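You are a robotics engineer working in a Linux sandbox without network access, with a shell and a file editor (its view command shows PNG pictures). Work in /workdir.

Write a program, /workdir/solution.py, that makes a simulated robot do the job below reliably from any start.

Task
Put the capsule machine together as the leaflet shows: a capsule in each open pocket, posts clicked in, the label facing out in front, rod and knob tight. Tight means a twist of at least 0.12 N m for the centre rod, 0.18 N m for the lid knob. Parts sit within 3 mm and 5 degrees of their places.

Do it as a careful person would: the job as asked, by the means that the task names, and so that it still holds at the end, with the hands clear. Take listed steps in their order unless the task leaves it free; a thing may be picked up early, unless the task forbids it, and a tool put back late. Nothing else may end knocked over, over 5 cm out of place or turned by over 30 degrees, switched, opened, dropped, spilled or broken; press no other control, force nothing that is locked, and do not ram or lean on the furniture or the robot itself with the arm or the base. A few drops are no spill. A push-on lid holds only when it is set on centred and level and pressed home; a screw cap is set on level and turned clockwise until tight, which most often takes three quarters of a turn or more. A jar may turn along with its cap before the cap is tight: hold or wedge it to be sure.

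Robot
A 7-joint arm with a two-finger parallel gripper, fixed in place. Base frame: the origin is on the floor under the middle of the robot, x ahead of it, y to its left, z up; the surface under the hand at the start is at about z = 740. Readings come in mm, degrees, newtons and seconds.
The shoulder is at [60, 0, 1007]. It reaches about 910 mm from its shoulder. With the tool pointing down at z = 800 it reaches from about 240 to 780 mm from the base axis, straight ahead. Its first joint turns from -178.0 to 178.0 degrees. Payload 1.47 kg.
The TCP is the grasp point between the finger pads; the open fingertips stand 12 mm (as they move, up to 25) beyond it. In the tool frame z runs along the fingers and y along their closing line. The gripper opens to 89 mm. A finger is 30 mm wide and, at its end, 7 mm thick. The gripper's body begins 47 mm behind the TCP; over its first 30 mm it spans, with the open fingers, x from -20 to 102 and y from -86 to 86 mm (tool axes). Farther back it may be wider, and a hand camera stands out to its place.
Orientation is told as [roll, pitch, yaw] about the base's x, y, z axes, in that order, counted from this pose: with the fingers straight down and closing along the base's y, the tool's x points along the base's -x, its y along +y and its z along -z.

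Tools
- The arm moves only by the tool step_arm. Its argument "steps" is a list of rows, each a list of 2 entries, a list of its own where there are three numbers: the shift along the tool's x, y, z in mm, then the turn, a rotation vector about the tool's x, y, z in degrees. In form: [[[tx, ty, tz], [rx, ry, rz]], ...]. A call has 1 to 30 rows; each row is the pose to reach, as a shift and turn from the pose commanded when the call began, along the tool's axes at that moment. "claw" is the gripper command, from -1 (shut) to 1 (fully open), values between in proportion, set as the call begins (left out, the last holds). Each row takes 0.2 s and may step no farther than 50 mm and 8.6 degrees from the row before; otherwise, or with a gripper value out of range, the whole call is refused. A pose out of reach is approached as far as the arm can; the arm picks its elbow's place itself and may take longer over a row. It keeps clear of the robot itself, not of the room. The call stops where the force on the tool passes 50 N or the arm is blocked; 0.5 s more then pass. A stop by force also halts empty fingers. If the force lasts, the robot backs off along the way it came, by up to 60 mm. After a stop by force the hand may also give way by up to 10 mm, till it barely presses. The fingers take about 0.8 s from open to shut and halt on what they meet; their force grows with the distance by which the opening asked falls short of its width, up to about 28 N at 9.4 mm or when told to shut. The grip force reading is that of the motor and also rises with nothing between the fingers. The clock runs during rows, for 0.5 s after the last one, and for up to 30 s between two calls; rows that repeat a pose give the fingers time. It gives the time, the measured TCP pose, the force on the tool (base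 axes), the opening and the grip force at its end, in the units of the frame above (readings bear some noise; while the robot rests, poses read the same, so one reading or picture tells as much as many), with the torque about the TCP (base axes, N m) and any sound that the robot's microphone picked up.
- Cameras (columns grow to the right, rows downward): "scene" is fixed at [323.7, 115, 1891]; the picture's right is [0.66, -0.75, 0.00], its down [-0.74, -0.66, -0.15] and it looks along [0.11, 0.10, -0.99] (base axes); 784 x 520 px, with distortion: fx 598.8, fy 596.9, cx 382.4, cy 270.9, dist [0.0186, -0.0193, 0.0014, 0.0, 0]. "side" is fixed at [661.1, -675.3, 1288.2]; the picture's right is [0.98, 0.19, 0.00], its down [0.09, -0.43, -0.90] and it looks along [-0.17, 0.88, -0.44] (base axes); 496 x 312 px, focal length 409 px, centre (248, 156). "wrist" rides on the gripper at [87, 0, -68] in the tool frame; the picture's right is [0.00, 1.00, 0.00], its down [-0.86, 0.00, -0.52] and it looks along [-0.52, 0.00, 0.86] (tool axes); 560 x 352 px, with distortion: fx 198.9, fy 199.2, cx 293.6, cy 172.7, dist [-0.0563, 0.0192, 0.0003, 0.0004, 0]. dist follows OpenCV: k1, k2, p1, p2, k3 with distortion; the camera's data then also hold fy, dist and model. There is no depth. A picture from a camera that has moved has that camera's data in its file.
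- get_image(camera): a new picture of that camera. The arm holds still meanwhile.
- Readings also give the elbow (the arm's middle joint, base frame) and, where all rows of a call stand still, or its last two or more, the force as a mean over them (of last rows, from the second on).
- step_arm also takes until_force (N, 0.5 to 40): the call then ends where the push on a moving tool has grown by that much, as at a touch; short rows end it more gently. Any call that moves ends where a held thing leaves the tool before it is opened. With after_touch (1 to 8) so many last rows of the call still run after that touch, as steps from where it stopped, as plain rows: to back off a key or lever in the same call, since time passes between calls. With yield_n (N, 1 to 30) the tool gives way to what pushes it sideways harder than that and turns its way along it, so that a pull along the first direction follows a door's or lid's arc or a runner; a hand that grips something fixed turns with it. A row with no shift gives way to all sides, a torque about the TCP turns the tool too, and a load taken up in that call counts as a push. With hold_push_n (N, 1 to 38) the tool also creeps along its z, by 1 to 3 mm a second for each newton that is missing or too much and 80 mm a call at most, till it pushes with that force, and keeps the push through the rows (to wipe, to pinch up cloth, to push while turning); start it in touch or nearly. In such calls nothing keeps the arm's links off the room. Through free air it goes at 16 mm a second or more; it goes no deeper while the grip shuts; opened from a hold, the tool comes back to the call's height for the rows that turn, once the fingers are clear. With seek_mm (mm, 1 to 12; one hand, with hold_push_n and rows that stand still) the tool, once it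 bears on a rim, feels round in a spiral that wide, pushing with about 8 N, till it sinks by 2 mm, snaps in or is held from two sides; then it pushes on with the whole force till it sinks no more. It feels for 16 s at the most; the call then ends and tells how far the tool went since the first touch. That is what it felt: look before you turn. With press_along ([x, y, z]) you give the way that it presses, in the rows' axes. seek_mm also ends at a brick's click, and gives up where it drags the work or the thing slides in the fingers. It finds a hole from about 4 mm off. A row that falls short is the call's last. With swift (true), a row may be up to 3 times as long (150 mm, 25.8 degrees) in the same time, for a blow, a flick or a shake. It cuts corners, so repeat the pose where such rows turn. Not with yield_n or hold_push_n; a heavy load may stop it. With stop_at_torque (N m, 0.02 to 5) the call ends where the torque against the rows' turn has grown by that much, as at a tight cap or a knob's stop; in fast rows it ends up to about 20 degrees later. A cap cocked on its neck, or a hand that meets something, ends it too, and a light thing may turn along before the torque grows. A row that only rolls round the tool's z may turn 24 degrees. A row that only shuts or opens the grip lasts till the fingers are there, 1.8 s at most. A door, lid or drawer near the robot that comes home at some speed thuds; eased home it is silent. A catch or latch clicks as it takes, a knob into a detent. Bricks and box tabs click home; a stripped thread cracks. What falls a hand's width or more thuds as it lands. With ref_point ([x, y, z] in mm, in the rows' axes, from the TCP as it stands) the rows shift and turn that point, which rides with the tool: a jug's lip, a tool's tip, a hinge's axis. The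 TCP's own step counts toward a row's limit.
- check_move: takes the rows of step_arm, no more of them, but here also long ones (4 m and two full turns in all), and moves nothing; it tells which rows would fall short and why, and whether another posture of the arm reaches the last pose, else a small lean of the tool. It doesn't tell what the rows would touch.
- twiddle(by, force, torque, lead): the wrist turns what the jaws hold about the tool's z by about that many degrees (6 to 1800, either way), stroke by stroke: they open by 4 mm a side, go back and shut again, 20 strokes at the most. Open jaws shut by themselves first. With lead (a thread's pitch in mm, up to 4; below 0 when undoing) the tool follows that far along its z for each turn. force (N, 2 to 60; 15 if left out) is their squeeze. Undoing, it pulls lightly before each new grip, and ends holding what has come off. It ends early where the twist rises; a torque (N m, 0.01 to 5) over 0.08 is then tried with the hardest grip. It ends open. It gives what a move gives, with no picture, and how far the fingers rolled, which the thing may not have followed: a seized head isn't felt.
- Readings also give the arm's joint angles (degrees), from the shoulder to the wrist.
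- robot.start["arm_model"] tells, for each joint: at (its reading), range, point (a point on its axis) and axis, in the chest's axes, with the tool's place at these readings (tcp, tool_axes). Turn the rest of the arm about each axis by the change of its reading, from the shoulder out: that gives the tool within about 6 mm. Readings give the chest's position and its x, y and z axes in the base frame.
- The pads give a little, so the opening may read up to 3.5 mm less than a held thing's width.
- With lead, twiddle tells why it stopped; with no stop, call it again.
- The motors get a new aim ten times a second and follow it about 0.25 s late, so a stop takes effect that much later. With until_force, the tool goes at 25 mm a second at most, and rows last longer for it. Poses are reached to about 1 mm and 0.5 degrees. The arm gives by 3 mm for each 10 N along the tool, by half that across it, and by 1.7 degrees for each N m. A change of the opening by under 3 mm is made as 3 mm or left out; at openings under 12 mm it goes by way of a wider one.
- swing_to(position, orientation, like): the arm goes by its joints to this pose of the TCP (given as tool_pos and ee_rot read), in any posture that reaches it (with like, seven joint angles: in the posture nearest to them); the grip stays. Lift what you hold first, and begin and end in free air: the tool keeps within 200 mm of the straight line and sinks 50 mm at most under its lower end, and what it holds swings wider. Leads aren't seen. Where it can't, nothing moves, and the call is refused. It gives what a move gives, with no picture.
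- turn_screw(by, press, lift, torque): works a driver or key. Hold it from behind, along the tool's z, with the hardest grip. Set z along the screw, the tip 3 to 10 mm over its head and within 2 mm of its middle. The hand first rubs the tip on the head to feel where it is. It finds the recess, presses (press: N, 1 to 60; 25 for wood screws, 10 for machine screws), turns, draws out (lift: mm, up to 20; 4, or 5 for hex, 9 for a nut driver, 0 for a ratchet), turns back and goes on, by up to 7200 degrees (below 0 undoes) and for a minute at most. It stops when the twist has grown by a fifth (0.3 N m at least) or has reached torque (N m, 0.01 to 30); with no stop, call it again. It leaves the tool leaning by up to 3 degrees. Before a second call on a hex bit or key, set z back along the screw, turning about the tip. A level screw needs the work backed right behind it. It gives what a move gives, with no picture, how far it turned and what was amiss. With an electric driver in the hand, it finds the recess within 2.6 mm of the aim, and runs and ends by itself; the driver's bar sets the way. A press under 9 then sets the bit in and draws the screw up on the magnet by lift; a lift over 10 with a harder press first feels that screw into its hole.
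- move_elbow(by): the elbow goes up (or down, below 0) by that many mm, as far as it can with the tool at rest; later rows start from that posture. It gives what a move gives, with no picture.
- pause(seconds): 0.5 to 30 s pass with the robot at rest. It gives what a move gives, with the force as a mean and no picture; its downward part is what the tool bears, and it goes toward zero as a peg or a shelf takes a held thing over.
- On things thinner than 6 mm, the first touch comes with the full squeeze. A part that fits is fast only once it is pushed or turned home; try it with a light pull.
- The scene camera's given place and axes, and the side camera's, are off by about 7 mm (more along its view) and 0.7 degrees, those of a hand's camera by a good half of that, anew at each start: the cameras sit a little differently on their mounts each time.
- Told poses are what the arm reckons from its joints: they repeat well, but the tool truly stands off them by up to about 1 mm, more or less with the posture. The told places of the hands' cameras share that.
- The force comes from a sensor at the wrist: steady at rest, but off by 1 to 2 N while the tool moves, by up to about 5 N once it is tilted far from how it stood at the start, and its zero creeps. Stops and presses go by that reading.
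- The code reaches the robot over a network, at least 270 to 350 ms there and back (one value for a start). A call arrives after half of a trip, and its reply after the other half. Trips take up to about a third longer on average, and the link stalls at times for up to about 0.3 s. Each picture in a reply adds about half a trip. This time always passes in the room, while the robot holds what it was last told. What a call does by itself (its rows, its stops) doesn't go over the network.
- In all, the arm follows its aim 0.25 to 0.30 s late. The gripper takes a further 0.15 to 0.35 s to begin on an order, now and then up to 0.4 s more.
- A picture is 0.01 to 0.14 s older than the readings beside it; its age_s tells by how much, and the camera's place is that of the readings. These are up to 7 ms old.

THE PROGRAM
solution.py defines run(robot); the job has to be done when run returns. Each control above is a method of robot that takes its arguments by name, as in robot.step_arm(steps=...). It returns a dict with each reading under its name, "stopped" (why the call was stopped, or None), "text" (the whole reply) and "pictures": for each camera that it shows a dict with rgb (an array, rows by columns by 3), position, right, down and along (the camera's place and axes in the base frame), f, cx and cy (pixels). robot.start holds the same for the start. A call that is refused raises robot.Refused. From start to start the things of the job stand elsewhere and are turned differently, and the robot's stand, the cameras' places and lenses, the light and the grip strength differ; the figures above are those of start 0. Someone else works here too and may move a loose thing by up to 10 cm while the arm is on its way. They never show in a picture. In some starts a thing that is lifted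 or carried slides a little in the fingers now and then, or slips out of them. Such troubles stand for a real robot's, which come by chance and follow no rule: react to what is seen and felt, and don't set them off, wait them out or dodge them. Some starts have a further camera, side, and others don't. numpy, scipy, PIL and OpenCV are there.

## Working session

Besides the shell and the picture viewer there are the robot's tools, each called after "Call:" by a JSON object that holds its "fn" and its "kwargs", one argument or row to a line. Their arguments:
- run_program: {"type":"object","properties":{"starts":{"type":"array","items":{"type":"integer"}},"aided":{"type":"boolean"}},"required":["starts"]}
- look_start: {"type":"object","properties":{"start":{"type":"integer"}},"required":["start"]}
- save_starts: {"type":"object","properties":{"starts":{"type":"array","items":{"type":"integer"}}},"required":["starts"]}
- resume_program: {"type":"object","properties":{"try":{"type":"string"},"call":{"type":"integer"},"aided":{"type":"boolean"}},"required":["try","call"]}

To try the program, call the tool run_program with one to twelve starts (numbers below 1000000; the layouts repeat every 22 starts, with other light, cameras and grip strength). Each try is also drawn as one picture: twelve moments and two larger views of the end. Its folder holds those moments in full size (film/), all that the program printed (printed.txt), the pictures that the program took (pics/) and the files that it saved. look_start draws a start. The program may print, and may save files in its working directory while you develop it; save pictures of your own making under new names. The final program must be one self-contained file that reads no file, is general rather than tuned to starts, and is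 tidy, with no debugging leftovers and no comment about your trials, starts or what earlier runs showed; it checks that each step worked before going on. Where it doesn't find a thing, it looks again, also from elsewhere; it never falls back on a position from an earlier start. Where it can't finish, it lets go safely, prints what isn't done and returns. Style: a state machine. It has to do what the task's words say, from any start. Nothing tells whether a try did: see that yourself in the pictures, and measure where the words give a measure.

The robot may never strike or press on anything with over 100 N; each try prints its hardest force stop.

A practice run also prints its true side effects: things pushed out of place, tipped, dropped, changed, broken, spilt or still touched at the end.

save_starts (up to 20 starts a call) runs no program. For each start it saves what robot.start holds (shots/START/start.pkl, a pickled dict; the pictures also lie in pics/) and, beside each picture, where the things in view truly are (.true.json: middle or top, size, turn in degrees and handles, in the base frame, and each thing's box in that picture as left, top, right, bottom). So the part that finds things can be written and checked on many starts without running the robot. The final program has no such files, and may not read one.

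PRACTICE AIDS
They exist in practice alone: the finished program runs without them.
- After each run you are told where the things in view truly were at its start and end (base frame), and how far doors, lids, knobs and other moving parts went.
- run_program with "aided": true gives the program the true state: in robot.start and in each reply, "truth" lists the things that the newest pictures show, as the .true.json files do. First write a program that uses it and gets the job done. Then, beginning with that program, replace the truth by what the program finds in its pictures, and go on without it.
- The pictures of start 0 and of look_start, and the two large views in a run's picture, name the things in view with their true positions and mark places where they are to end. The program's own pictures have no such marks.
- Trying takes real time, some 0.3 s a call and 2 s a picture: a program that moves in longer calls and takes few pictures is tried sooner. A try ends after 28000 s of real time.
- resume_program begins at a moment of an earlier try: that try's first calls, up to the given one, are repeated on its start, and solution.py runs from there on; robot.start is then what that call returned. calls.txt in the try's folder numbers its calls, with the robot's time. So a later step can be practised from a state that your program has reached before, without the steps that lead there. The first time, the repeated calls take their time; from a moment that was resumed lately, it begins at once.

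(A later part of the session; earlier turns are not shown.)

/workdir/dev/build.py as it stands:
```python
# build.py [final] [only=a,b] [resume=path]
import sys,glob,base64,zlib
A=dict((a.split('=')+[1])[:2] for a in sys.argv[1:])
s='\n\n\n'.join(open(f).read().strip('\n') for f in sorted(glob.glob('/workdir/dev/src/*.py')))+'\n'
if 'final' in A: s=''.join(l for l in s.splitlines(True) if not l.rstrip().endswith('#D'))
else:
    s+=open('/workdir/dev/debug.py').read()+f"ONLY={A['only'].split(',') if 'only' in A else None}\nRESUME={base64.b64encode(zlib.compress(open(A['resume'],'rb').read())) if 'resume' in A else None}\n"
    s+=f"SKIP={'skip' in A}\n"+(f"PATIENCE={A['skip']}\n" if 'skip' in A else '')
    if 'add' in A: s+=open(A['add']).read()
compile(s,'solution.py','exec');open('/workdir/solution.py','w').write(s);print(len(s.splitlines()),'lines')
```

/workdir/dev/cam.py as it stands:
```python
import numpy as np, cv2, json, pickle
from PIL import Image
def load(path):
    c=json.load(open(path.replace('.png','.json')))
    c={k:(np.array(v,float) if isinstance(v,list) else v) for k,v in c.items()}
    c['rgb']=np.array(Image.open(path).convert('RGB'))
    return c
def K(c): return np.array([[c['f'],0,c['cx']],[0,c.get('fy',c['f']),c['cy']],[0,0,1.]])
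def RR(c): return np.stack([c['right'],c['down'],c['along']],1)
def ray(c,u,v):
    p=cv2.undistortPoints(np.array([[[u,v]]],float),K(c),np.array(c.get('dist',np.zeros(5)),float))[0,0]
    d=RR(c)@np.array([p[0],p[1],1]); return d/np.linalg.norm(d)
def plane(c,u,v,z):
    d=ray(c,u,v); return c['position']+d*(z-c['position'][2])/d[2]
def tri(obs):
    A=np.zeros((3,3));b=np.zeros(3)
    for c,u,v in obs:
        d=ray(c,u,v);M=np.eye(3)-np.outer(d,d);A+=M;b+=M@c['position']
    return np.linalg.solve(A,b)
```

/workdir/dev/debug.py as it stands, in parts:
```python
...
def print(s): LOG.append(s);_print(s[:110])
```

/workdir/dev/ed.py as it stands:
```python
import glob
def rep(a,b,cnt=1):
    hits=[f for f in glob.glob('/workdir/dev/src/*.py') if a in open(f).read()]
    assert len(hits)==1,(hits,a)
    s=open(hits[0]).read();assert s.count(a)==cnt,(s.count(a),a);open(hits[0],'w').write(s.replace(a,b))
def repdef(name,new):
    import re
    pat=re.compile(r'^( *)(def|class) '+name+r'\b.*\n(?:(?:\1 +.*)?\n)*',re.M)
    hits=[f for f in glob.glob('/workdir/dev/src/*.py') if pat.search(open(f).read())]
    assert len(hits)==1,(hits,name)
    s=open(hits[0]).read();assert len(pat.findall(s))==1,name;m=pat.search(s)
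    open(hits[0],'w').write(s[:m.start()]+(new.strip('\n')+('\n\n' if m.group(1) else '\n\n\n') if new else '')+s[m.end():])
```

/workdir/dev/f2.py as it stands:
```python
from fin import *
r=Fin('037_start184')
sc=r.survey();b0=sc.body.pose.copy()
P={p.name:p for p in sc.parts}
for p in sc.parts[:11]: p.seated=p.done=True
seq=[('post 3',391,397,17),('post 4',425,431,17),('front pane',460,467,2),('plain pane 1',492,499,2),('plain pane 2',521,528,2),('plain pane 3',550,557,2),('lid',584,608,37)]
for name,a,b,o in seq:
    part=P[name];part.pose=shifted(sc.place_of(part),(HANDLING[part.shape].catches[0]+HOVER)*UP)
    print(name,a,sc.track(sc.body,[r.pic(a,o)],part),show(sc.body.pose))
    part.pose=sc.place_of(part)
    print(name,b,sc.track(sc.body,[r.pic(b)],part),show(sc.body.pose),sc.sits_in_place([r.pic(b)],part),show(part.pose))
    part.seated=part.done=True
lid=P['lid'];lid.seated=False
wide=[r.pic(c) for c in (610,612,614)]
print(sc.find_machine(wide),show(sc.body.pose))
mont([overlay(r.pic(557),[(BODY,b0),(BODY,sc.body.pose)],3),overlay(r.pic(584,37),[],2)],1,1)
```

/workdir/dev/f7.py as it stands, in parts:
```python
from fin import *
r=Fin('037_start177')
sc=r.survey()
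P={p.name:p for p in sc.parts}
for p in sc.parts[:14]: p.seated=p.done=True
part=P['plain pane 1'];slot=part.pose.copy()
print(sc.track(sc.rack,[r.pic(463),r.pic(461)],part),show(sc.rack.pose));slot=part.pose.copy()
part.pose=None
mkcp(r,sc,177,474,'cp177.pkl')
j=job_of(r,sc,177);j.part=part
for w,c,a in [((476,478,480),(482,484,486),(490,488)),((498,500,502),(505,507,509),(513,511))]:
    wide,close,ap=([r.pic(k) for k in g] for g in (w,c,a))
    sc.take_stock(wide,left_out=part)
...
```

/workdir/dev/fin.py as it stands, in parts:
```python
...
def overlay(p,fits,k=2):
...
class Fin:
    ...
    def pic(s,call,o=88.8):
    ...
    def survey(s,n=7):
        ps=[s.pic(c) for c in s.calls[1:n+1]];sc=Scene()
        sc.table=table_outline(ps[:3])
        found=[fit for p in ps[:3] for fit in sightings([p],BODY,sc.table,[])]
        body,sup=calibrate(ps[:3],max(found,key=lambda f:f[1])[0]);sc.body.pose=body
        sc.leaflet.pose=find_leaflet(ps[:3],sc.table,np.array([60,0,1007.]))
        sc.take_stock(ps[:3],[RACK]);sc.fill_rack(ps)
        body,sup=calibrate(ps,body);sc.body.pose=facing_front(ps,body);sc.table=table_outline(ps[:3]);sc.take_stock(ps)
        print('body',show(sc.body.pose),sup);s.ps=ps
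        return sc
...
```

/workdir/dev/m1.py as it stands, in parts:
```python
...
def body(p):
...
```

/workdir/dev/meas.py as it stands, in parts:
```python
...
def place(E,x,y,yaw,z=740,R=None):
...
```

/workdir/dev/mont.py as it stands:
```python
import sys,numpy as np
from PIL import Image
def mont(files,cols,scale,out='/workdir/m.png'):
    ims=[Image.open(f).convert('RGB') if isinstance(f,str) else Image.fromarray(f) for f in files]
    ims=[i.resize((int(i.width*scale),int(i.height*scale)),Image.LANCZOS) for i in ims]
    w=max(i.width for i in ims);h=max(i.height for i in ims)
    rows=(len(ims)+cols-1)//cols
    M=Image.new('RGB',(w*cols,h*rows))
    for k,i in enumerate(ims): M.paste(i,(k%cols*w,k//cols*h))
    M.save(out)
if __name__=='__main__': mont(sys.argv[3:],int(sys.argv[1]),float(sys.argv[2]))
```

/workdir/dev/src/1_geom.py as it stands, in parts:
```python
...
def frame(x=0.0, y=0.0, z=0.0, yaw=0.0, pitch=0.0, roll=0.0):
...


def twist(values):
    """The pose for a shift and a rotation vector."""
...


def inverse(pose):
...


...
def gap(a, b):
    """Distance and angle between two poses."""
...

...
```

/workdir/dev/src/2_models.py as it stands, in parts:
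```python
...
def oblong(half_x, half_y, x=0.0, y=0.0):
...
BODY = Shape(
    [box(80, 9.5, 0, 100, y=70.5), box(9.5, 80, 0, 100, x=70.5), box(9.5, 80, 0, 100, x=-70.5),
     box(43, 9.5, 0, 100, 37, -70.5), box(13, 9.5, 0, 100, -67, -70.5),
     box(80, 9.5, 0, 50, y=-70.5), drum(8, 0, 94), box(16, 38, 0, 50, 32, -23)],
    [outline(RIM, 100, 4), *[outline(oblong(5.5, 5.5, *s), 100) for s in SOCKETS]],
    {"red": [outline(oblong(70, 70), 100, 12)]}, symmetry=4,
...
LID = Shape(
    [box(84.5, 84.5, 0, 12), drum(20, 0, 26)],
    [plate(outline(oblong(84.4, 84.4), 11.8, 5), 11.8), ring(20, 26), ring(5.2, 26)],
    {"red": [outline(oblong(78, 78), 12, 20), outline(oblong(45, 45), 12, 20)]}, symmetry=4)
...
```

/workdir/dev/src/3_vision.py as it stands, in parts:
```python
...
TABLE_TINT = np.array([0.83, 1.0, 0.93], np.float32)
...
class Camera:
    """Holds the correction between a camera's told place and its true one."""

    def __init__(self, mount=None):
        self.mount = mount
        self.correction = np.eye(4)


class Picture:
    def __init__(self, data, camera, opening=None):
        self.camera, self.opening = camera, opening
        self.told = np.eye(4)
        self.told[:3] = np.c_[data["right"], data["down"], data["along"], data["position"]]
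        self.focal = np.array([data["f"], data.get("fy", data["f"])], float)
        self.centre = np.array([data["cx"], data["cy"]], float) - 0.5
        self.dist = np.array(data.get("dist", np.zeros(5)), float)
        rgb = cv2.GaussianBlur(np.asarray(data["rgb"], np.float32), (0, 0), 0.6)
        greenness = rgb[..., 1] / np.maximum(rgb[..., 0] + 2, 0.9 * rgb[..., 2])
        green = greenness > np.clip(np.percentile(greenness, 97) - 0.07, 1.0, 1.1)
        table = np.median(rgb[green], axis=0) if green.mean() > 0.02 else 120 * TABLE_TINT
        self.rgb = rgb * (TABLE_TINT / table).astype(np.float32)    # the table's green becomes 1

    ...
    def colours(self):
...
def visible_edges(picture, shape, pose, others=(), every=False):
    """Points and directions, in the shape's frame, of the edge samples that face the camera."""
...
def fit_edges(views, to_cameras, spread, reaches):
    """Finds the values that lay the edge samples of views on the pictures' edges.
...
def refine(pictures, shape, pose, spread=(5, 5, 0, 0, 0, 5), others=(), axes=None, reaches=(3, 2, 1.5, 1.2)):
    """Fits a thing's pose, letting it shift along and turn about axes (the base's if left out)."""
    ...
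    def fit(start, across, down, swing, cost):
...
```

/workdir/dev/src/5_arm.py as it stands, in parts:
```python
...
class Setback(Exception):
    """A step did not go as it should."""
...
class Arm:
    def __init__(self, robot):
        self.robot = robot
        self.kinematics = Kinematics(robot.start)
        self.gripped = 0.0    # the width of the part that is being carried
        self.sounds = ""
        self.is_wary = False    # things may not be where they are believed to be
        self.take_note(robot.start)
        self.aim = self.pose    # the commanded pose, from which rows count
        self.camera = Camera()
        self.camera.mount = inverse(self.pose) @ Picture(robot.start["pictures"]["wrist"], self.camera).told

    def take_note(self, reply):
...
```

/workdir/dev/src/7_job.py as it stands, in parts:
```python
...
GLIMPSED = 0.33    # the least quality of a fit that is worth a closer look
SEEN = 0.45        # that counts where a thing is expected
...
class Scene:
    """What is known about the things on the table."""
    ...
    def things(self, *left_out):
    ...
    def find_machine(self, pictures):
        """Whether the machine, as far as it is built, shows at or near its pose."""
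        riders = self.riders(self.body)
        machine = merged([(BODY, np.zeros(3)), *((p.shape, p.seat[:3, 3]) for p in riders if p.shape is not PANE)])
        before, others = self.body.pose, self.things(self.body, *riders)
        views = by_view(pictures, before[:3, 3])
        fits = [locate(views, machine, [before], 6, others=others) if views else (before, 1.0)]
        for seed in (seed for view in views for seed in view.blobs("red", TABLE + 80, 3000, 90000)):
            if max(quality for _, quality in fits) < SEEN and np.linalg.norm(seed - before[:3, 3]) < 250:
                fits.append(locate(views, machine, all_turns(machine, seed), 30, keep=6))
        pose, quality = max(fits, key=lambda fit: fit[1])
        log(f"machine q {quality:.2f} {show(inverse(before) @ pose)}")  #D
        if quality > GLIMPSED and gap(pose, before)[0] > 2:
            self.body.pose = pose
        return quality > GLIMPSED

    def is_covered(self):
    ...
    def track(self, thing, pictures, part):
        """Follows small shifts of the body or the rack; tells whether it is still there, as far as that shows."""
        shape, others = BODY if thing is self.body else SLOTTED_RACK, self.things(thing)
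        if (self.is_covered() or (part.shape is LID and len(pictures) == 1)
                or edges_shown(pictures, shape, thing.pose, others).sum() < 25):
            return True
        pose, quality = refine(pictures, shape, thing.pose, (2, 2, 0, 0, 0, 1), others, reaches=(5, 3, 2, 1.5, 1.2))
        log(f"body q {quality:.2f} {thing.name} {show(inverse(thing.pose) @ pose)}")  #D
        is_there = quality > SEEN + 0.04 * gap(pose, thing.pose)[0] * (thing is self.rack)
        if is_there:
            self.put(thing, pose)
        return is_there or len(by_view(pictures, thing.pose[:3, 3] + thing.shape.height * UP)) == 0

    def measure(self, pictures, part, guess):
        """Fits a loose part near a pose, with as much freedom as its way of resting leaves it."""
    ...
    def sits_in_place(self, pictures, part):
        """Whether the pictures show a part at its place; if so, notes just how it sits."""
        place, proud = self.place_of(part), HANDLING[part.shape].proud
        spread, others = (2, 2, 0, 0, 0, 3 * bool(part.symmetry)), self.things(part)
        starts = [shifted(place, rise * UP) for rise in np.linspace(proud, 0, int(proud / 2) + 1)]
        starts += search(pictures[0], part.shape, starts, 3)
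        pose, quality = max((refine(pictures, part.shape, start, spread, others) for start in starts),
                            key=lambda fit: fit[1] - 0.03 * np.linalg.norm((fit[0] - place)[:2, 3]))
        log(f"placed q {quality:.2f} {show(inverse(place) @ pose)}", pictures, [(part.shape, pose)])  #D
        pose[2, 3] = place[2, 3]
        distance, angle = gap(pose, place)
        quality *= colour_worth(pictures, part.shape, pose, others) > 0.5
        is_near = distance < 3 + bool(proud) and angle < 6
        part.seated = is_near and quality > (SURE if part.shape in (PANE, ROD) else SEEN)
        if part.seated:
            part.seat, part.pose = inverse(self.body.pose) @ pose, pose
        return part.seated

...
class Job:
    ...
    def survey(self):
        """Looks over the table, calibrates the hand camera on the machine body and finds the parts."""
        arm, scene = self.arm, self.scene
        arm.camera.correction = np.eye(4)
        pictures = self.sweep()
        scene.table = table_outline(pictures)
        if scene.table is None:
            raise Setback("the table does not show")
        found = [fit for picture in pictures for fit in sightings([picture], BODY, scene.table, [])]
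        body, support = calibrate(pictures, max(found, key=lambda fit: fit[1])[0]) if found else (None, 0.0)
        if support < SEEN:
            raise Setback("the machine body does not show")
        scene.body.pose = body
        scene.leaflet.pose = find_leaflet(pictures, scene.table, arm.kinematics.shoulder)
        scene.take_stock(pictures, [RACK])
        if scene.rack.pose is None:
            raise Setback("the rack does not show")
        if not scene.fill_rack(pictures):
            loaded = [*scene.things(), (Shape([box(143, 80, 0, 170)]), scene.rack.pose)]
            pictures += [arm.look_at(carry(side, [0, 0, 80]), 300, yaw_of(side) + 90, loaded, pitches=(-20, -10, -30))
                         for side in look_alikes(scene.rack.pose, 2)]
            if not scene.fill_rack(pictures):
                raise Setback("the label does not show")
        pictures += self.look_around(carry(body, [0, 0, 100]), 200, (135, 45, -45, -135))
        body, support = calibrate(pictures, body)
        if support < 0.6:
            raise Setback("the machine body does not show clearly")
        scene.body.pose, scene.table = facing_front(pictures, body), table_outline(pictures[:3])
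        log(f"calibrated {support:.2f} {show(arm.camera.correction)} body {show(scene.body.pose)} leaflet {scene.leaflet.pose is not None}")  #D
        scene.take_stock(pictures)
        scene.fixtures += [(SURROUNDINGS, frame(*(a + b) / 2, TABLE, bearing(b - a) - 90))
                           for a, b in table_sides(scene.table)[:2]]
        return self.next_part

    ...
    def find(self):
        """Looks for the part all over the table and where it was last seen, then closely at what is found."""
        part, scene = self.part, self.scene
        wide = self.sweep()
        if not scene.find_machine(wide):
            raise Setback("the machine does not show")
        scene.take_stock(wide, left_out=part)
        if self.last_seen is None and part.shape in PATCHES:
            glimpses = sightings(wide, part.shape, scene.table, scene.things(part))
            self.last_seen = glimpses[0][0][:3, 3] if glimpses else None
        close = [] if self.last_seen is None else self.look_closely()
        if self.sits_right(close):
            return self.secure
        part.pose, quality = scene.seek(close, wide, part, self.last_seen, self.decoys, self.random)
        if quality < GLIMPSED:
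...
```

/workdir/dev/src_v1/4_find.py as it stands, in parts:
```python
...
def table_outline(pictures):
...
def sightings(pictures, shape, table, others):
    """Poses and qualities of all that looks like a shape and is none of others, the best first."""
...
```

View /workdir/m.png

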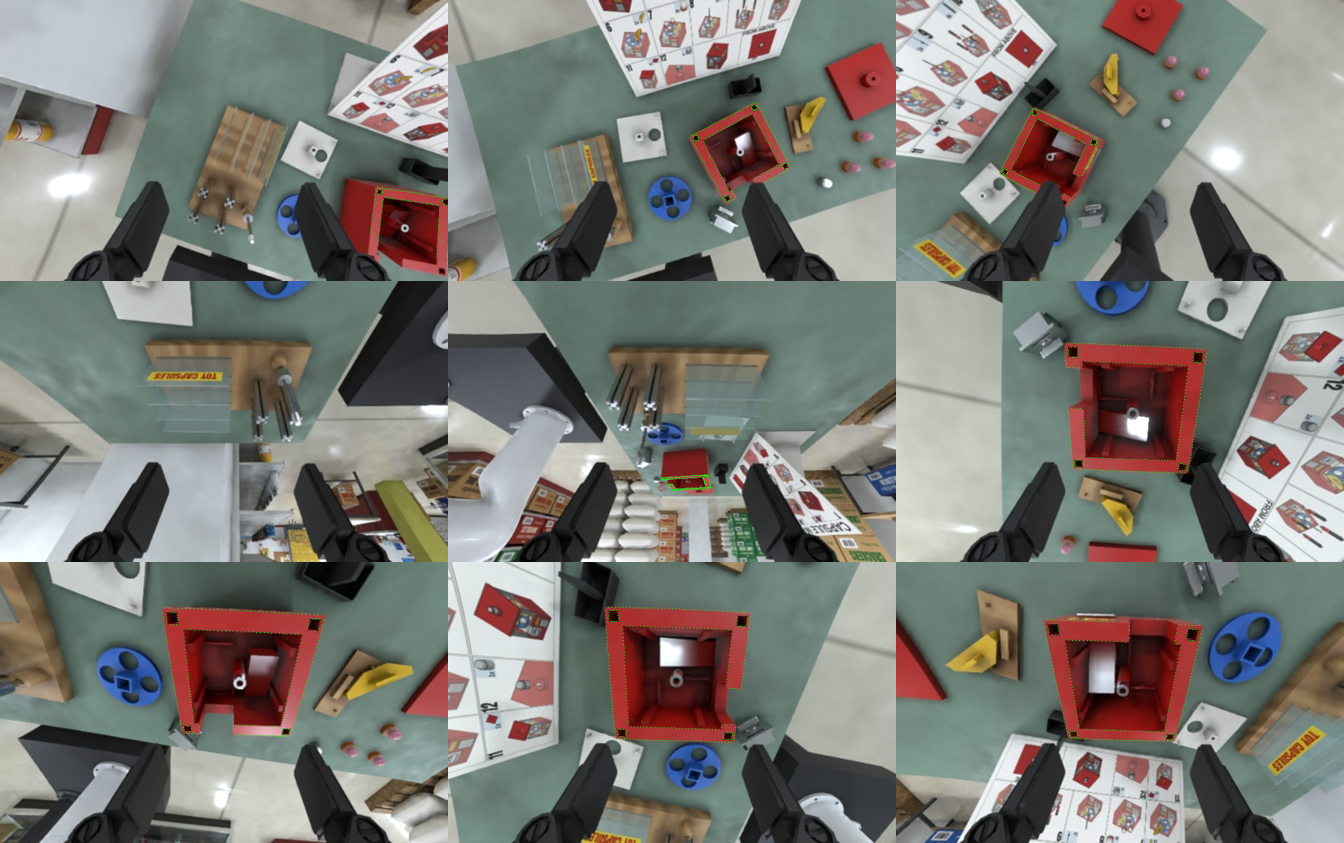

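```bash
cd /workdir/dev && cat > f10.py <<'E'
from fin import *
def cal(pictures, body, sched):
    camera = pictures[0].camera
    for reaches in sched:
        views = [(p, *visible_edges(p, BODY, body)) for p in pictures]
        cameras = [inverse(p.pose) @ body for p in pictures]
        values, support = fit_edges(views, lambda v: [inverse(twist(v)) @ c @ twist(v[6:]) for c in cameras],
                                    (4, 4, 4, 0.4, 0.4, 0.4, 8, 8, 0, 0, 0, 3), reaches)
        camera.correction, body = camera.correction @ twist(values), body @ twist(values[6:])
        for picture in pictures: vars(picture).pop("clear", None)
    return body, support
A=((12, 9, 6, 4), (3, 2, 1.5, 1.2, 1.2));B=((6, 5, 4,3), (3, 2, 1.5, 1.2, 1.2));C=((12,9,6,4),(8,6,4), (3, 2, 1.5, 1.2, 1.2))
rng=np.random.default_rng(1);T=pickle.load(open('trk.pkl','rb'));out=[]
for s,_,_,order in T:
    r=Fin(f'037_start{s}');n=9 if s==182 else 7
    sc=r.survey(n);good=r.cam.correction.copy();ps=r.ps;told=[p.told.copy() for p in ps];out.append((s,good,sc.body.pose,order))
    for k in range(4):
        e=np.eye(4) if k==0 else good@twist(np.r_[rng.normal(0,3.5,3),rng.normal(0,.4,3)])
        for p,t in zip(ps,told): p.told=t@e
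        r.cam.correction=np.eye(4)
        b=max([fit for p in ps[:3] for fit in sightings([p],BODY,sc.table,[])],key=lambda f:f[1])[0];line_=''
        for s1,s2 in ((A,A),(B,A),(B,C)):
            r.cam.correction=np.eye(4)
            b1,q1=cal(ps[:3],b,s1);g1=gap(e@r.cam.correction,good)
            b2,q2=cal(ps,b1,s2);g2=gap(e@r.cam.correction,good)
            line_+=f' | {q1:.2f} {g1[0]:4.1f} -> {q2:.2f} {g2[0]:4.1f}'
        print(s,k,line_)
pickle.dump(out,open('trk.pkl','wb'))
E
timeout 570 python3 f10.py | grep -v ^body
```

```text
174 0  | 0.87  1.4 -> 0.88  0.0 | 0.65  7.0 -> 0.88  0.0 | 0.65  7.0 -> 0.88  0.0
174 1  | 0.86  2.5 -> 0.88  0.0 | 0.86  2.5 -> 0.88  0.0 | 0.86  2.5 -> 0.88  0.0
174 2  | 0.86  1.4 -> 0.88  0.0 | 0.87  1.2 -> 0.88  0.0 | 0.87  1.2 -> 0.88  0.0
174 3  | 0.87  1.9 -> 0.88  0.1 | 0.87  1.8 -> 0.88  0.1 | 0.87  1.8 -> 0.88  0.1
175 0  | 0.83  2.6 -> 0.85  0.1 | 0.83  2.6 -> 0.85  0.0 | 0.83  2.6 -> 0.85  0.0
175 1  | 0.82  1.9 -> 0.85  0.0 | 0.83  1.9 -> 0.85  0.0 | 0.83  1.9 -> 0.85  0.0
175 2  | 0.84  3.9 -> 0.85  0.1 | 0.84  4.0 -> 0.85  0.0 | 0.84  4.0 -> 0.85  0.0
175 3  | 0.84  3.6 -> 0.85  0.1 | 0.81  4.0 -> 0.85  0.1 | 0.81  4.0 -> 0.85  0.1
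176 0  | 0.91  2.8 -> 0.90  0.0 | 0.75  4.5 -> 0.90  0.0 | 0.75  4.5 -> 0.90  0.0
176 1  | 0.91  3.5 -> 0.90  0.1 | 0.91  3.6 -> 0.90  0.1 | 0.91  3.6 -> 0.90  0.1
176 2  | 0.91  2.7 -> 0.90  0.1 | 0.91  2.7 -> 0.90  0.1 | 0.91  2.7 -> 0.90  0.0
176 3  | 0.87  2.7 -> 0.88  0.0 | 0.88  2.7 -> 0.88  0.0 | 0.88  2.7 -> 0.89  0.0
177 0  | 0.85  2.3 -> 0.88  0.0 | 0.85  2.2 -> 0.88  0.0 | 0.85  2.2 -> 0.88  0.0
177 1  | 0.85  2.6 -> 0.88  0.0 | 0.85  2.4 -> 0.88  0.0 | 0.85  2.4 -> 0.87  0.0
177 2  | 0.85  2.3 -> 0.87  0.0 | 0.85  2.5 -> 0.88  0.0 | 0.85  2.5 -> 0.87  0.0
177 3  | 0.85  2.3 -> 0.88  0.0 | 0.86  2.1 -> 0.88  0.0 | 0.86  2.1 -> 0.88  0.0
178 0  | 0.86  0.7 -> 0.91  0.0 | 0.86  0.7 -> 0.91  0.0 | 0.86  0.7 -> 0.91  0.0
178 1  | 0.86  4.7 -> 0.91  0.0 | 0.86  4.6 -> 0.91  0.0 | 0.86  4.6 -> 0.92  0.0
178 2  | 0.86  3.3 -> 0.91  0.0 | 0.87  3.3 -> 0.91  0.1 | 0.87  3.3 -> 0.91  0.0
178 3  | 0.86  2.6 -> 0.91  0.0 | 0.86  2.4 -> 0.91  0.0 | 0.86  2.4 -> 0.91  0.0
179 0  | 0.86  3.3 -> 0.88  0.0 | 0.86  3.2 -> 0.88  0.0 | 0.86  3.2 -> 0.88  0.0
179 1  | 0.85  3.4 -> 0.88  0.0 | 0.85  3.3 -> 0.88  0.0 | 0.85  3.3 -> 0.88  0.0
179 2  | 0.86  3.1 -> 0.88  0.0 | 0.86  3.2 -> 0.88  0.0 | 0.86  3.2 -> 0.88  0.1
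179 3  | 0.85  4.0 -> 0.88  0.0 | 0.86  3.9 -> 0.88  0.0 | 0.86  3.9 -> 0.88  0.0
180 0  | 0.91  1.3 -> 0.88  0.0 | 0.92  1.5 -> 0.88  0.0 | 0.92  1.5 -> 0.88  0.0
180 1  | 0.88  4.0 -> 0.87  0.1 | 0.89  4.3 -> 0.87  0.0 | 0.89  4.3 -> 0.87  0.0
180 2  | 0.92  0.7 -> 0.88  0.0 | 0.92  1.7 -> 0.88  0.0 | 0.92  1.7 -> 0.88  0.0
180 3  | 0.70 37.7 -> 0.47 35.0 | 0.63  3.3 -> 0.63  0.2 | 0.63  3.3 -> 0.63  0.2
181 0  | 0.96  1.4 -> 0.99  0.0 | 0.96  1.5 -> 0.99  0.0 | 0.96  1.5 -> 0.99  0.0
181 1  | 0.96  1.3 -> 0.98  0.0 | 0.96  1.2 -> 0.98  0.0 | 0.96  1.2 -> 0.98  0.0
181 2  | 0.95  2.6 -> 0.99  0.0 | 0.95  2.6 -> 0.98  0.0 | 0.95  2.6 -> 0.98  0.0
181 3  | 0.96  1.1 -> 0.98  0.0 | 0.96  1.0 -> 0.98  0.0 | 0.96  1.0 -> 0.98  0.0
182 0  | 0.70 18.5 -> 0.48  9.2 | 0.70 18.6 -> 0.44 12.4 | 0.70 18.6 -> 0.85  0.0
182 1  | 0.91  1.8 -> 0.86  0.0 | 0.90  1.8 -> 0.86  0.0 | 0.90  1.8 -> 0.86  0.0
182 2  | 0.90  4.2 -> 0.86  0.0 | 0.90  4.2 -> 0.86  0.0 | 0.90  4.2 -> 0.86  0.0
182 3  | 0.90  1.6 -> 0.86  0.0 | 0.89  1.6 -> 0.86  0.0 | 0.89  1.6 -> 0.86  0.0
183 0  | 0.90  0.8 -> 0.92  0.0 | 0.90  0.7 -> 0.91  0.0 | 0.90  0.7 -> 0.92  0.0
183 1  | 0.88  0.8 -> 0.91  0.0 | 0.88  0.7 -> 0.91  0.0 | 0.88  0.7 -> 0.91  0.0
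183 2  | 0.89  1.2 -> 0.91  0.0 | 0.89  1.2 -> 0.91  0.0 | 0.89  1.2 -> 0.91  0.0
183 3  | 0.87  1.0 -> 0.90  0.1 | 0.87  1.0 -> 0.90  0.1 | 0.87  1.0 -> 0.90  0.1
184 0  | 0.86  2.8 -> 0.85  0.0 | 0.86  2.9 -> 0.85  0.0 | 0.86  2.9 -> 0.84  0.0
184 1  | 0.87  2.0 -> 0.84  0.1 | 0.86  2.1 -> 0.85  0.0 | 0.86  2.1 -> 0.85  0.0
184 2  | 0.86  2.2 -> 0.85  0.0 | 0.86  2.1 -> 0.85  0.0 | 0.86  2.1 -> 0.85  0.1
184 3  | 0.86  2.6 -> 0.85  0.0 | 0.86  2.6 -> 0.85  0.0 | 0.86  2.6 -> 0.85  0.1
185 0  | 0.91  2.3 -> 0.91  0.0 | 0.91  2.3 -> 0.91  0.0 | 0.91  2.3 -> 0.91  0.0
185 1  | 0.92  0.5 -> 0.91  0.0 | 0.49 19.2 -> 0.37 22.0 | 0.49 19.2 -> 0.39 22.8
185 2  | 0.92  2.6 -> 0.91  0.0 | 0.92  2.7 -> 0.91  0.0 | 0.92  2.7 -> 0.91  0.0
185 3  | 0.92  2.1 -> 0.91  0.0 | 0.92  2.1 -> 0.91  0.0 | 0.92  2.1 -> 0.92  0.0
```

```bash
cd /workdir/dev && cat > e2.py <<'E'
from ed import *
repdef('calibrate','''
def calibrate(pictures, guesses):
    """Fits the hand camera's correction along with the body's pose; returns that pose and the support."""
    camera, before, fits = pictures[0].camera, pictures[0].camera.correction, []
    for body in guesses:
        camera.correction = before
        for reaches in ((12, 9, 6, 4), (8, 6, 4), (3, 2, 1.5, 1.2, 1.2)):
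            views = [(p, *visible_edges(p, BODY, body)) for p in pictures]
            cameras = [inverse(p.pose) @ body for p in pictures]
            values, support = fit_edges(views, lambda v: [inverse(twist(v)) @ c @ twist(v[6:]) for c in cameras],
                                        (4, 4, 4, 0.4, 0.4, 0.4, 8, 8, 0, 0, 0, 3), reaches)
            camera.correction, body = camera.correction @ twist(values), body @ twist(values[6:])
        fits.append((camera.correction, body, support))
    camera.correction, body, support = max(fits, key=lambda fit: fit[2])
    for picture in pictures:
        vars(picture).pop("clear", None)
    return body, support
''')
rep('''        found = [fit for picture in pictures for fit in sightings([picture], BODY, scene.table, [])]
        body, support = calibrate(pictures, max(found, key=lambda fit: fit[1])[0]) if found else (None, 0.0)
''','''        found = [pose for picture in pictures for pose, _ in sightings([picture], BODY, scene.table, [])[:2]]
        body, support = calibrate(pictures, found) if found else (None, 0.0)
''')
rep("body, support = calibrate(pictures, body)\n","body, support = calibrate(pictures, [body, *(body @ frame(x, y) for x, y in oblong(12, 12))])\n")
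E
python3 e2.py; cat > f10.py <<'E'
from fin import *
rng=np.random.default_rng(1);T=pickle.load(open('trk.pkl','rb'))
for s,good,b0,order in T:
    r=Fin(f'037_start{s}');n=9 if s==182 else 7
    ps=[r.pic(c) for c in r.calls[1:n+1]];told=[p.told.copy() for p in ps];table=table_outline(ps[:3]);line_=''
    for k in range(4):
        e=np.eye(4) if k==0 else good@twist(np.r_[rng.normal(0,3.5,3),rng.normal(0,.4,3)])
        for p,t in zip(ps,told): p.told=t@e
        r.cam.correction=np.eye(4);t0=time.time()
        found=[pose for p in ps[:3] for pose,_ in sightings([p],BODY,table,[])[:2]]
        b1,q1=calibrate(ps[:3],found);g1=gap(e@r.cam.correction,good)
        b2,q2=calibrate(ps,[b1, *(b1 @ frame(x, y) for x, y in oblong(12, 12))]);g2=gap(e@r.cam.correction,good)
        line_+=f' | {q1:.2f} {g1[0]:4.1f} -> {q2:.2f} {g2[0]:4.1f} {gap(b2,b0)[0]:.1f}'
    print(s,line_,round(time.time()-t0,1))
E
sed -i 's/found=\[fit for p in ps\[:3\] for fit in sightings(\[p\],BODY,sc.table,\[\])\]/found=[fit[0] for p in ps[:3] for fit in sightings([p],BODY,sc.table,[])[:2]]/; s/calibrate(ps\[:3\],max(found,key=lambda f:f\[1\])\[0\])/calibrate(ps[:3],found)/; s/calibrate(ps,body)/calibrate(ps,[body])/' fin.py; timeout 570 python3 f10.py
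```

```text
174  | 0.87  1.7 -> 0.88  0.0 0.0 | 0.86  2.9 -> 0.88  0.0 0.0 | 0.87  1.5 -> 0.88  0.0 0.0 | 0.87  1.9 -> 0.88  0.1 0.0 1.8
175  | 0.82  2.4 -> 0.85  0.0 0.0 | 0.83  1.6 -> 0.84  0.1 0.0 | 0.84  3.9 -> 0.85  0.0 0.0 | 0.83  4.0 -> 0.84  0.1 0.0 1.9
176  | 0.90  3.2 -> 0.90  0.0 0.0 | 0.90  3.1 -> 0.90  0.1 0.0 | 0.90  2.7 -> 0.90  0.0 0.0 | 0.90  2.7 -> 0.88  0.0 0.0 1.8
177  | 0.86  2.4 -> 0.88  0.0 0.0 | 0.86  2.4 -> 0.88  0.0 0.0 | 0.86  2.3 -> 0.88  0.0 0.0 | 0.85  2.3 -> 0.88  0.0 0.0 1.7
178  | 0.87  1.1 -> 0.91  0.0 0.0 | 0.86  4.4 -> 0.91  0.1 0.0 | 0.87  3.4 -> 0.91  0.0 0.0 | 0.86  2.3 -> 0.91  0.0 0.0 1.9
179  | 0.86  3.6 -> 0.88  0.0 0.0 | 0.86  3.6 -> 0.88  0.0 0.0 | 0.86  2.9 -> 0.88  0.0 0.0 | 0.86  4.2 -> 0.88  0.0 0.0 1.7
180  | 0.90  1.3 -> 0.88  0.0 0.0 | 0.91  5.0 -> 0.88  0.1 0.0 | 0.90  0.9 -> 0.88  0.0 0.0 | 0.91  1.2 -> 0.86  0.1 0.0 1.4
181  | 0.96  1.4 -> 0.99  0.0 0.0 | 0.96  1.9 -> 0.98  0.0 0.0 | 0.96  3.0 -> 0.98  0.0 0.0 | 0.96  1.1 -> 0.98  0.0 0.0 1.6
182  | 0.91  1.3 -> 0.85  0.0 0.0 | 0.91  1.9 -> 0.86  0.0 0.0 | 0.91  4.2 -> 0.86  0.0 0.0 | 0.91  2.8 -> 0.86  0.0 0.0 1.8
183  | 0.89  0.6 -> 0.92  0.0 0.0 | 0.89  0.7 -> 0.90  0.0 0.0 | 0.89  1.2 -> 0.91  0.0 0.0 | 0.88  1.1 -> 0.90  0.1 0.0 1.7
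184  | 0.86  3.0 -> 0.85  0.0 0.0 | 0.86  2.3 -> 0.85  0.0 0.0 | 0.86  2.2 -> 0.85  0.1 0.0 | 0.86  2.4 -> 0.85  0.0 0.0 1.8
185  | 0.92  2.1 -> 0.91  0.0 0.0 | 0.92  0.4 -> 0.92  0.0 0.0 | 0.93  2.7 -> 0.91  0.0 0.0 | 0.92  2.1 -> 0.91  0.0 0.0 1.8
```

```bash
cd /workdir/dev && cat > f11.py <<'E'
from fin import *
T=pickle.load(open('trk.pkl','rb'));R=[]
for s,good,b0,order in T:
    r=Fin(f'037_start{s}');r.cam.correction=good;sc=Scene();sc.body.pose=b0
    for p in sc.parts[:13]: p.seated=True;p.pose=b0@p.place
    line_=''
    for part in sc.parts[13:17]:
        for c,pt in order:
            if np.linalg.norm((pt-part.place[:3,3])[:2])<12 and pt[2]>240:
                shut=r.pic(c).rgb[290:300,270:280].mean()<0.6 and pt[2]>295
                pic=r.pic(c,2 if shut else 88.8);res=[]
                for reaches in ((5,3,2,1.5,1.2),(2,1.5,1.2)):
                    pose,q=refine([pic],BODY,b0,(2,2,0,0,0,1),sc.things(sc.body),reaches=reaches);res+=[gap(pose,b0)[0],q]
                R.append(res);line_+=' %.1f/%.0f %.1f/%.0f |'%(res[0],100*res[1],res[2],100*res[3])
    print(s,line_)
R=np.array(R);print(R.mean(0),R.max(0),R.min(0))
E
python3 f11.py
```

```text
174  0.7/73 0.7/73 | 0.1/82 0.1/82 | 0.8/71 0.8/70 | 0.7/81 0.7/81 | 1.1/68 0.3/73 | 0.4/74 0.3/74 | 3.1/85 0.4/80 | 3.0/83 0.4/80 |
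175  0.9/73 0.7/74 | 0.1/77 0.1/77 | 0.8/68 0.8/69 | 0.8/73 0.3/75 | 0.3/74 0.3/74 | 0.9/75 0.5/68 | 1.7/75 1.7/75 | 1.8/66 1.2/76 |
176  0.4/77 0.4/77 | 0.2/78 0.2/79 | 0.6/71 0.6/73 | 0.4/68 0.4/68 | 1.5/63 1.2/64 | 0.7/74 0.5/76 | 0.7/66 0.8/66 | 0.6/81 0.6/81 |
177  0.3/85 0.3/84 | 0.5/85 0.4/86 |
178  0.3/82 0.3/80 | 0.2/79 0.3/81 | 0.8/74 0.7/73 | 0.4/81 0.3/82 | 1.2/73 1.2/72 | 1.9/73 0.2/74 | 0.4/79 0.4/78 | 0.7/86 0.7/86 |
179  0.4/84 0.4/83 | 0.1/75 0.1/75 | 0.4/77 0.4/79 | 0.4/78 0.4/78 | 0.2/79 0.2/79 | 0.1/72 0.0/73 | 2.6/58 0.2/71 | 0.3/83 0.4/83 |
180  1.0/87 1.0/86 | 1.2/92 1.2/92 | 0.5/79 0.5/80 | 0.4/83 0.4/84 | 0.5/76 0.5/78 | 0.2/92 0.1/91 | 0.6/78 0.6/77 | 0.3/80 0.4/79 |
181  1.3/76 1.3/77 | 0.3/90 0.3/89 | 1.3/76 0.5/77 | 1.2/86 1.2/86 | 0.7/71 0.3/85 | 1.5/63 0.5/87 | 1.3/75 1.0/73 | 1.5/68 1.3/72 |
182  0.5/75 0.5/76 | 0.1/76 0.2/75 | 0.4/71 0.4/70 | 0.2/69 0.2/70 | 0.3/63 0.4/65 | 0.1/65 0.1/65 | 2.5/75 0.3/77 | 0.3/74 0.3/77 |
183  0.5/79 0.5/79 | 0.2/72 0.2/72 | 0.9/76 0.9/76 | 0.7/75 0.7/75 | 1.6/80 1.6/79 | 0.6/69 0.6/70 | 0.8/88 0.8/88 | 1.0/80 0.9/82 |
184  0.4/64 0.1/64 | 0.1/60 0.2/59 | 0.1/73 0.1/73 | 0.4/84 0.4/84 | 1.0/61 0.7/67 | 0.3/72 0.3/72 | 2.6/63 0.5/70 | 0.2/69 0.2/68 |
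185  0.2/76 0.2/77 | 0.1/80 0.1/80 | 0.6/78 0.6/78 | 0.3/72 0.3/72 | 0.3/72 0.2/74 | 0.2/72 0.3/70 | 3.3/79 0.2/75 | 3.3/82 0.3/71 |
[0.79 0.76 0.5  0.76] [3.27 0.92 1.7  0.92] [0.05 0.58 0.03 0.59]
```

```bash
cd /workdir/dev && cat > e3.py <<'E'
from ed import *
rep('''        pose, quality = refine(pictures, shape, thing.pose, (2, 2, 0, 0, 0, 1), others, reaches=(5, 3, 2, 1.5, 1.2))
''','''        fits = [refine(pictures, shape, thing.pose, (2, 2, 0, 0, 0, 1), others, reaches=reaches)
                for reaches in ((2, 1.5, 1.2), (5, 3, 2, 1.5, 1.2))]
        pose, quality = max(fits, key=lambda fit: fit[1] - 0.06 * gap(fit[0], thing.pose)[0])
''')
rep('''        """Whether the machine, as far as it is built, shows at or near its pose."""
''','''        """Looks for the machine as far as it is built, and notes its pose if it clearly shows elsewhere."""
''')
rep('''        if quality > GLIMPSED and gap(pose, before)[0] > 2:
            self.body.pose = pose
        return quality > GLIMPSED
''','''        if quality > SEEN and gap(pose, before)[0] > 4:
            self.body.pose = pose
''')
rep('''        if not scene.find_machine(wide):
            raise Setback("the machine does not show")
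''','''        scene.find_machine(wide)
''')
rep("is_near = distance < 3 + bool(proud) and angle < 6","is_near = distance < (5 if part.shape is LID else 3 + bool(proud)) and angle < 6")
E
python3 e3.py; cat > f12.py <<'E'
from fin import *
files=[f for s in (174,175,177,181,185) for f in Fin(f'037_start{s}').files[1::12]]
worst={}
for f in files:
    d=load(f);base=Picture(d,Camera());g0=np.median((base.rgb/np.maximum(cv2.GaussianBlur(np.float32(d['rgb']),(0,0),.6),1)),axis=(0,1))
    casts=[(1.05,1),(1,0.92),(0.9,1.1)] if '174' in f else [(1.12,.9),(1.1,1.1),(.88,1.12),(.9,.9),(.88,1)]
    for cr,cb in casts:
        e=dict(d,rgb=np.clip(d['rgb']*np.array([cr,1,cb]),0,255));p=Picture(e,Camera())
        dev=np.median(p.rgb/np.maximum(base.rgb,.01),axis=(0,1));dev=abs(dev/dev[1]-1).max()
        worst.setdefault((f.split('start')[1][:3],cr,cb),[]).append(dev)
for k,v in worst.items(): print(k,np.round(np.percentile(v,[50,90,100]),3).tolist())
r=Fin('037_start174');sc=r.survey();P={p.name:p for p in sc.parts}
print(sc.measure([r.pic(37)],P['coin mechanism'],P['coin mechanism'].pose)[1])
T=[]
for f in sorted(glob.glob('../shots/*/pics/000_scene.png'))+glob.glob('../runs/037_*/pics/000_scene.png'):
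    d=load(f);p=Picture(d,Camera());g=p.colours['green']>0;t=np.median(d['rgb'][g],0);T.append([g.mean(),t[0]/t[1],t[2]/t[1]])
T=np.array(T);print(len(T),T.min(0),np.median(T,0),T.max(0))
E
timeout 570 python3 f12.py
```

```text
('174', 1.05, 1) [0.007, 0.015, 0.024]
('174', 1, 0.92) [0.0, 0.0, 0.002]
('174', 0.9, 1.1) [0.001, 0.003, 0.005]
('175', 1.12, 0.9) [0.001, 0.004, 0.005]
('175', 1.1, 1.1) [0.001, 0.004, 0.005]
('175', 0.88, 1.12) [0.008, 0.027, 0.036]
('175', 0.9, 0.9) [0.018, 0.062, 0.104]
('175', 0.88, 1) [0.02, 0.056, 0.083]
('177', 1.12, 0.9) [0.001, 0.002, 0.002]
('177', 1.1, 1.1) [0.001, 0.002, 0.002]
('177', 0.88, 1.12) [0.005, 0.017, 0.02]
('177', 0.9, 0.9) [0.009, 0.034, 0.064]
('177', 0.88, 1) [0.012, 0.034, 0.107]
('181', 1.12, 0.9) [0.001, 0.002, 0.002]
('181', 1.1, 1.1) [0.0, 0.0, 0.0]
('181', 0.88, 1.12) [0.004, 0.022, 0.025]
('181', 0.9, 0.9) [0.002, 0.005, 0.01]
('181', 0.88, 1) [0.005, 0.023, 0.025]
('185', 1.12, 0.9) [0.002, 0.003, 0.005]
('185', 1.1, 1.1) [0.001, 0.001, 0.001]
('185', 0.88, 1.12) [0.002, 0.005, 0.006]
('185', 0.9, 0.9) [0.002, 0.005, 0.007]
('185', 0.88, 1) [0.005, 0.009, 0.009]
body [552.0 -193.5 740.0 / 0.0 0.0 -93.6] 0.8788694481830417
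0.8867924528301887
55 [0.22 0.76 0.8 ] [0.3  0.82 0.89] [0.48 0.98 0.95]
```

```bash
cd /workdir/dev && python3 - <<'E'
from ed import *
rep("np.percentile(greenness, 97) - 0.07, 1.0, 1.1)","np.percentile(greenness, 97) - 0.07, 0.97, 1.14)")
E
cat >> f12.py <<'E'
F=sorted(glob.glob('../shots/*/pics/000_scene.png'))+glob.glob('../runs/037_*/pics/000_scene.png');ims=[]
for i in (T[:,1].argmax(),T[:,1].argmin(),T[:,0].argmax()):
    d=load(F[i]);p=Picture(d,Camera());print(F[i]);im=overlay(p,[],1);im[p.colours['green']>0]=(0,255,0);ims+=[np.uint8(d['rgb']),im]
mont(ims,2,0.55)
E
timeout 570 python3 f12.py | awk 'NR<=8 || NR>23 || /177/'
```

```text
('174', 1.05, 1) [0.001, 0.004, 0.006]
('174', 1, 0.92) [0.0, 0.0, 0.002]
('174', 0.9, 1.1) [0.001, 0.002, 0.003]
('175', 1.12, 0.9) [0.0, 0.001, 0.001]
('175', 1.1, 1.1) [0.0, 0.001, 0.001]
('175', 0.88, 1.12) [0.009, 0.028, 0.039]
('175', 0.9, 0.9) [0.006, 0.016, 0.018]
('175', 0.88, 1) [0.017, 0.036, 0.045]
('177', 1.12, 0.9) [0.0, 0.001, 0.002]
('177', 1.1, 1.1) [0.0, 0.001, 0.001]
('177', 0.88, 1.12) [0.006, 0.018, 0.02]
('177', 0.9, 0.9) [0.006, 0.01, 0.017]
('177', 0.88, 1) [0.007, 0.023, 0.031]
body [552.0 -193.5 740.0 / 0.0 0.0 -93.6] 0.8833557649170032
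0.8867924528301887
55 [0.22 0.76 0.8 ] [0.3  0.82 0.89] [0.48 0.98 0.95]
../shots/39/pics/000_scene.png
../shots/14/pics/000_scene.png
../shots/16/pics/000_scene.png
```

View /workdir/m.png

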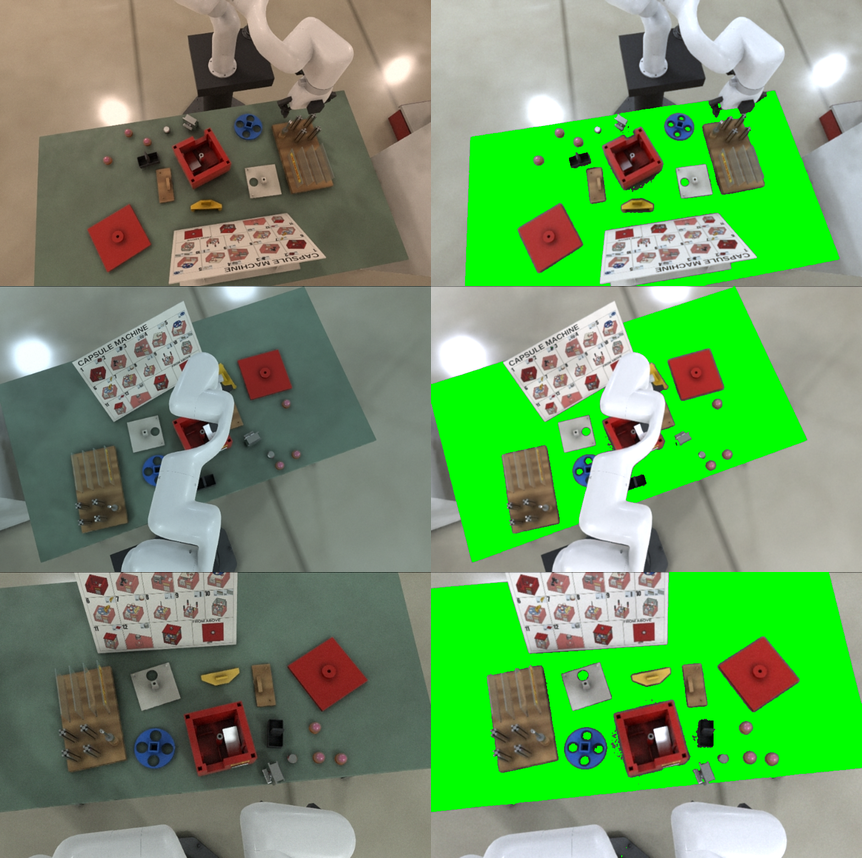

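```bash
cd /workdir/dev && python3 - <<'E'
from ed import *
rep('''        green = greenness > np.clip(np.percentile(greenness, 97) - 0.07, 0.97, 1.14)
        table = np.median(rgb[green], axis=0) if green.mean() > 0.02 else 120 * TABLE_TINT
''','''        table = np.median(rgb[greenness > min(np.percentile(greenness, 97) - 0.07, 1.14)], axis=0)
        camera.tints.append(table / table[1])
        table = table[1] * np.median(camera.tints, axis=0)
''')
rep('''    """Holds the correction between a camera's told place and its true one."""
''','''    """What is learnt about a camera."""
''')
rep('''        self.correction = np.eye(4)
''','''        self.correction = np.eye(4)    # from its told place to its true one
        self.tints = []                # that of the table in each of its pictures
''')
rep('''        self.camera = Camera()
        self.camera.mount = inverse(self.pose) @ Picture(robot.start["pictures"]["wrist"], self.camera).told
''','''        self.camera = Camera(inverse(self.pose) @ Picture(robot.start["pictures"]["wrist"], Camera()).told)
''')
E
python3 f7.py; python3 f2.py 2>&1 | tail -7; cd ..; python3 dev/build.py resume=dev/cp177.pkl skip=4
```

```text
body [514.1 299.9 740.0 / 0.0 0.0 -139.1] 0.8781127129750983
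True [222.7 566.4 740.0 / 0.0 0.0 50.8]
seek [-3.2 -3.8 8.2 / -8.6 5.8 -0.6] 0.8298611111111112
way [-4.0 1.6 6.9 / -5.5 6.0 -0.5] 0.7951388888888888
meas [-2.8 1.0 7.0 / -5.8 6.0 -0.4] 0.7708333333333334 True
neighbour [0.2 36.1 0.0 / 2.8 -0.0 0.1]
True [-0.0 0.0 99.5 / 0.0 -0.0 0.0] 24.000000000000004 14 [1.08]
seek [-3.2 3.1 7.3 / -4.6 5.8 -0.6] 0.8055555555555556
way [-3.2 1.6 6.9 / 5.5 -6.0 179.5] 0.7708333333333334
meas [-2.9 -2.6 7.0 / 7.9 -5.9 179.5] 0.7708333333333334 True
neighbour [2.8 39.0 0.0 / 6.7 -0.0 0.2]
True [-0.0 0.0 99.5 / 0.0 -0.0 0.0] 24.000000000000004 14 [-1.44]
plain pane 2 521 True [554.2 284.5 740.0 / 0.0 0.0 -132.3]
plain pane 2 528 True [554.1 285.0 740.0 / 0.0 0.0 -132.4] True [606.5 238.0 840.0 / 0.0 0.0 48.3]
plain pane 3 550 True [553.2 284.9 740.0 / 0.0 0.0 -132.3]
plain pane 3 557 True [553.6 285.1 740.0 / 0.0 0.0 -132.1] True [602.0 337.0 840.0 / 0.0 0.0 137.9]
lid 584 True [553.6 285.1 740.0 / 0.0 0.0 -132.1]
lid 608 True [553.6 285.1 740.0 / 0.0 0.0 -132.1] True [554.8 285.5 933.0 / 0.0 0.0 -132.3]
None [553.6 285.1 740.0 / 0.0 0.0 -132.1]
2596 lines
```

Call:
{"fn": "resume_program", "kwargs": {
  "try": "037_start177",
  "call": 474,
  "aided": false
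}}

```text
start 177: the program ran to its end; ended at 1592 s after 194 calls; force stops 0; side effects: none; picture: runs/040_start177/film.png
truly, at the start (base frame, mm): machine body middle [513.0, 302.0, 790.0], turned -139.0 degrees; coin drawer middle [407.0, 143.0, 777.0], turned -94.0 degrees; coin mechanism middle [599.0, 41.0, 769.0], turned -41.0 degrees; deck plate middle [398.0, 473.0, 754.0], turned -67.0 degrees; capsule wheel middle [303.0, 275.0, 755.0], turned -43.0 degrees; brush plate middle [666.0, 181.0, 763.0], turned -113.0 degrees; toy capsule middle [568.0, -29.0, 756.0], turned -46.0 degrees; toy capsule middle [693.0, -64.0, 756.0], turned 109.0 degrees; toy capsule middle [644.0, -22.0, 756.0], turned -75.0 degrees; plain pane middle [220.0, 649.0, 797.0], turned 51.0 degrees; plain pane middle [250.0, 625.0, 797.0], turned 51.0 degrees; plain pane middle [279.0, 601.0, 797.0], turned 51.0 degrees; front pane middle [309.0, 577.0, 797.0], turned 51.0 degrees; machine lid middle [839.0, 103.0, 753.0], turned 145.0 degrees; corner post middle [148.0, 553.0, 806.0], turned -39.0 degrees; corner post middle [190.0, 519.0, 806.0], turned -39.0 degrees
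truly, at the end (base frame, mm): machine body middle [513.0, 302.0, 790.0], turned -139.0 degrees; deck plate middle [515.0, 300.0, 848.0], turned -139.0 degrees; capsule wheel middle [515.0, 300.0, 854.0], turned -49.0 degrees; brush plate middle [486.0, 275.0, 858.0], turned -139.0 degrees; toy capsule middle [542.0, 323.0, 855.0], turned -5.0 degrees; toy capsule middle [538.0, 273.0, 855.0], turned 89.0 degrees; plain pane middle [568.0, 347.0, 889.0], turned -49.0 degrees; plain pane middle [561.0, 246.0, 889.0], turned 41.0 degrees; plain pane middle [460.0, 254.0, 889.0], turned -49.0 degrees; front pane middle [467.0, 354.0, 889.0], turned -139.0 degrees; machine lid middle [515.0, 300.0, 946.0], turned -139.0 degrees; corner post middle [507.0, 200.0, 884.0], turned -49.0 degrees; corner post middle [414.0, 307.0, 884.0], turned -49.0 degrees; corner post middle [614.0, 293.0, 884.0], turned -49.0 degrees; corner post middle [522.0, 400.0, 884.0], turned -49.0 degrees; centre rod middle [514.0, 300.0, 898.0], turned -79.0 degrees
lid knob: tight at 0.32 N m
The capsule machine is assembled.
END calls 668 clock 1591 cpu 14
```

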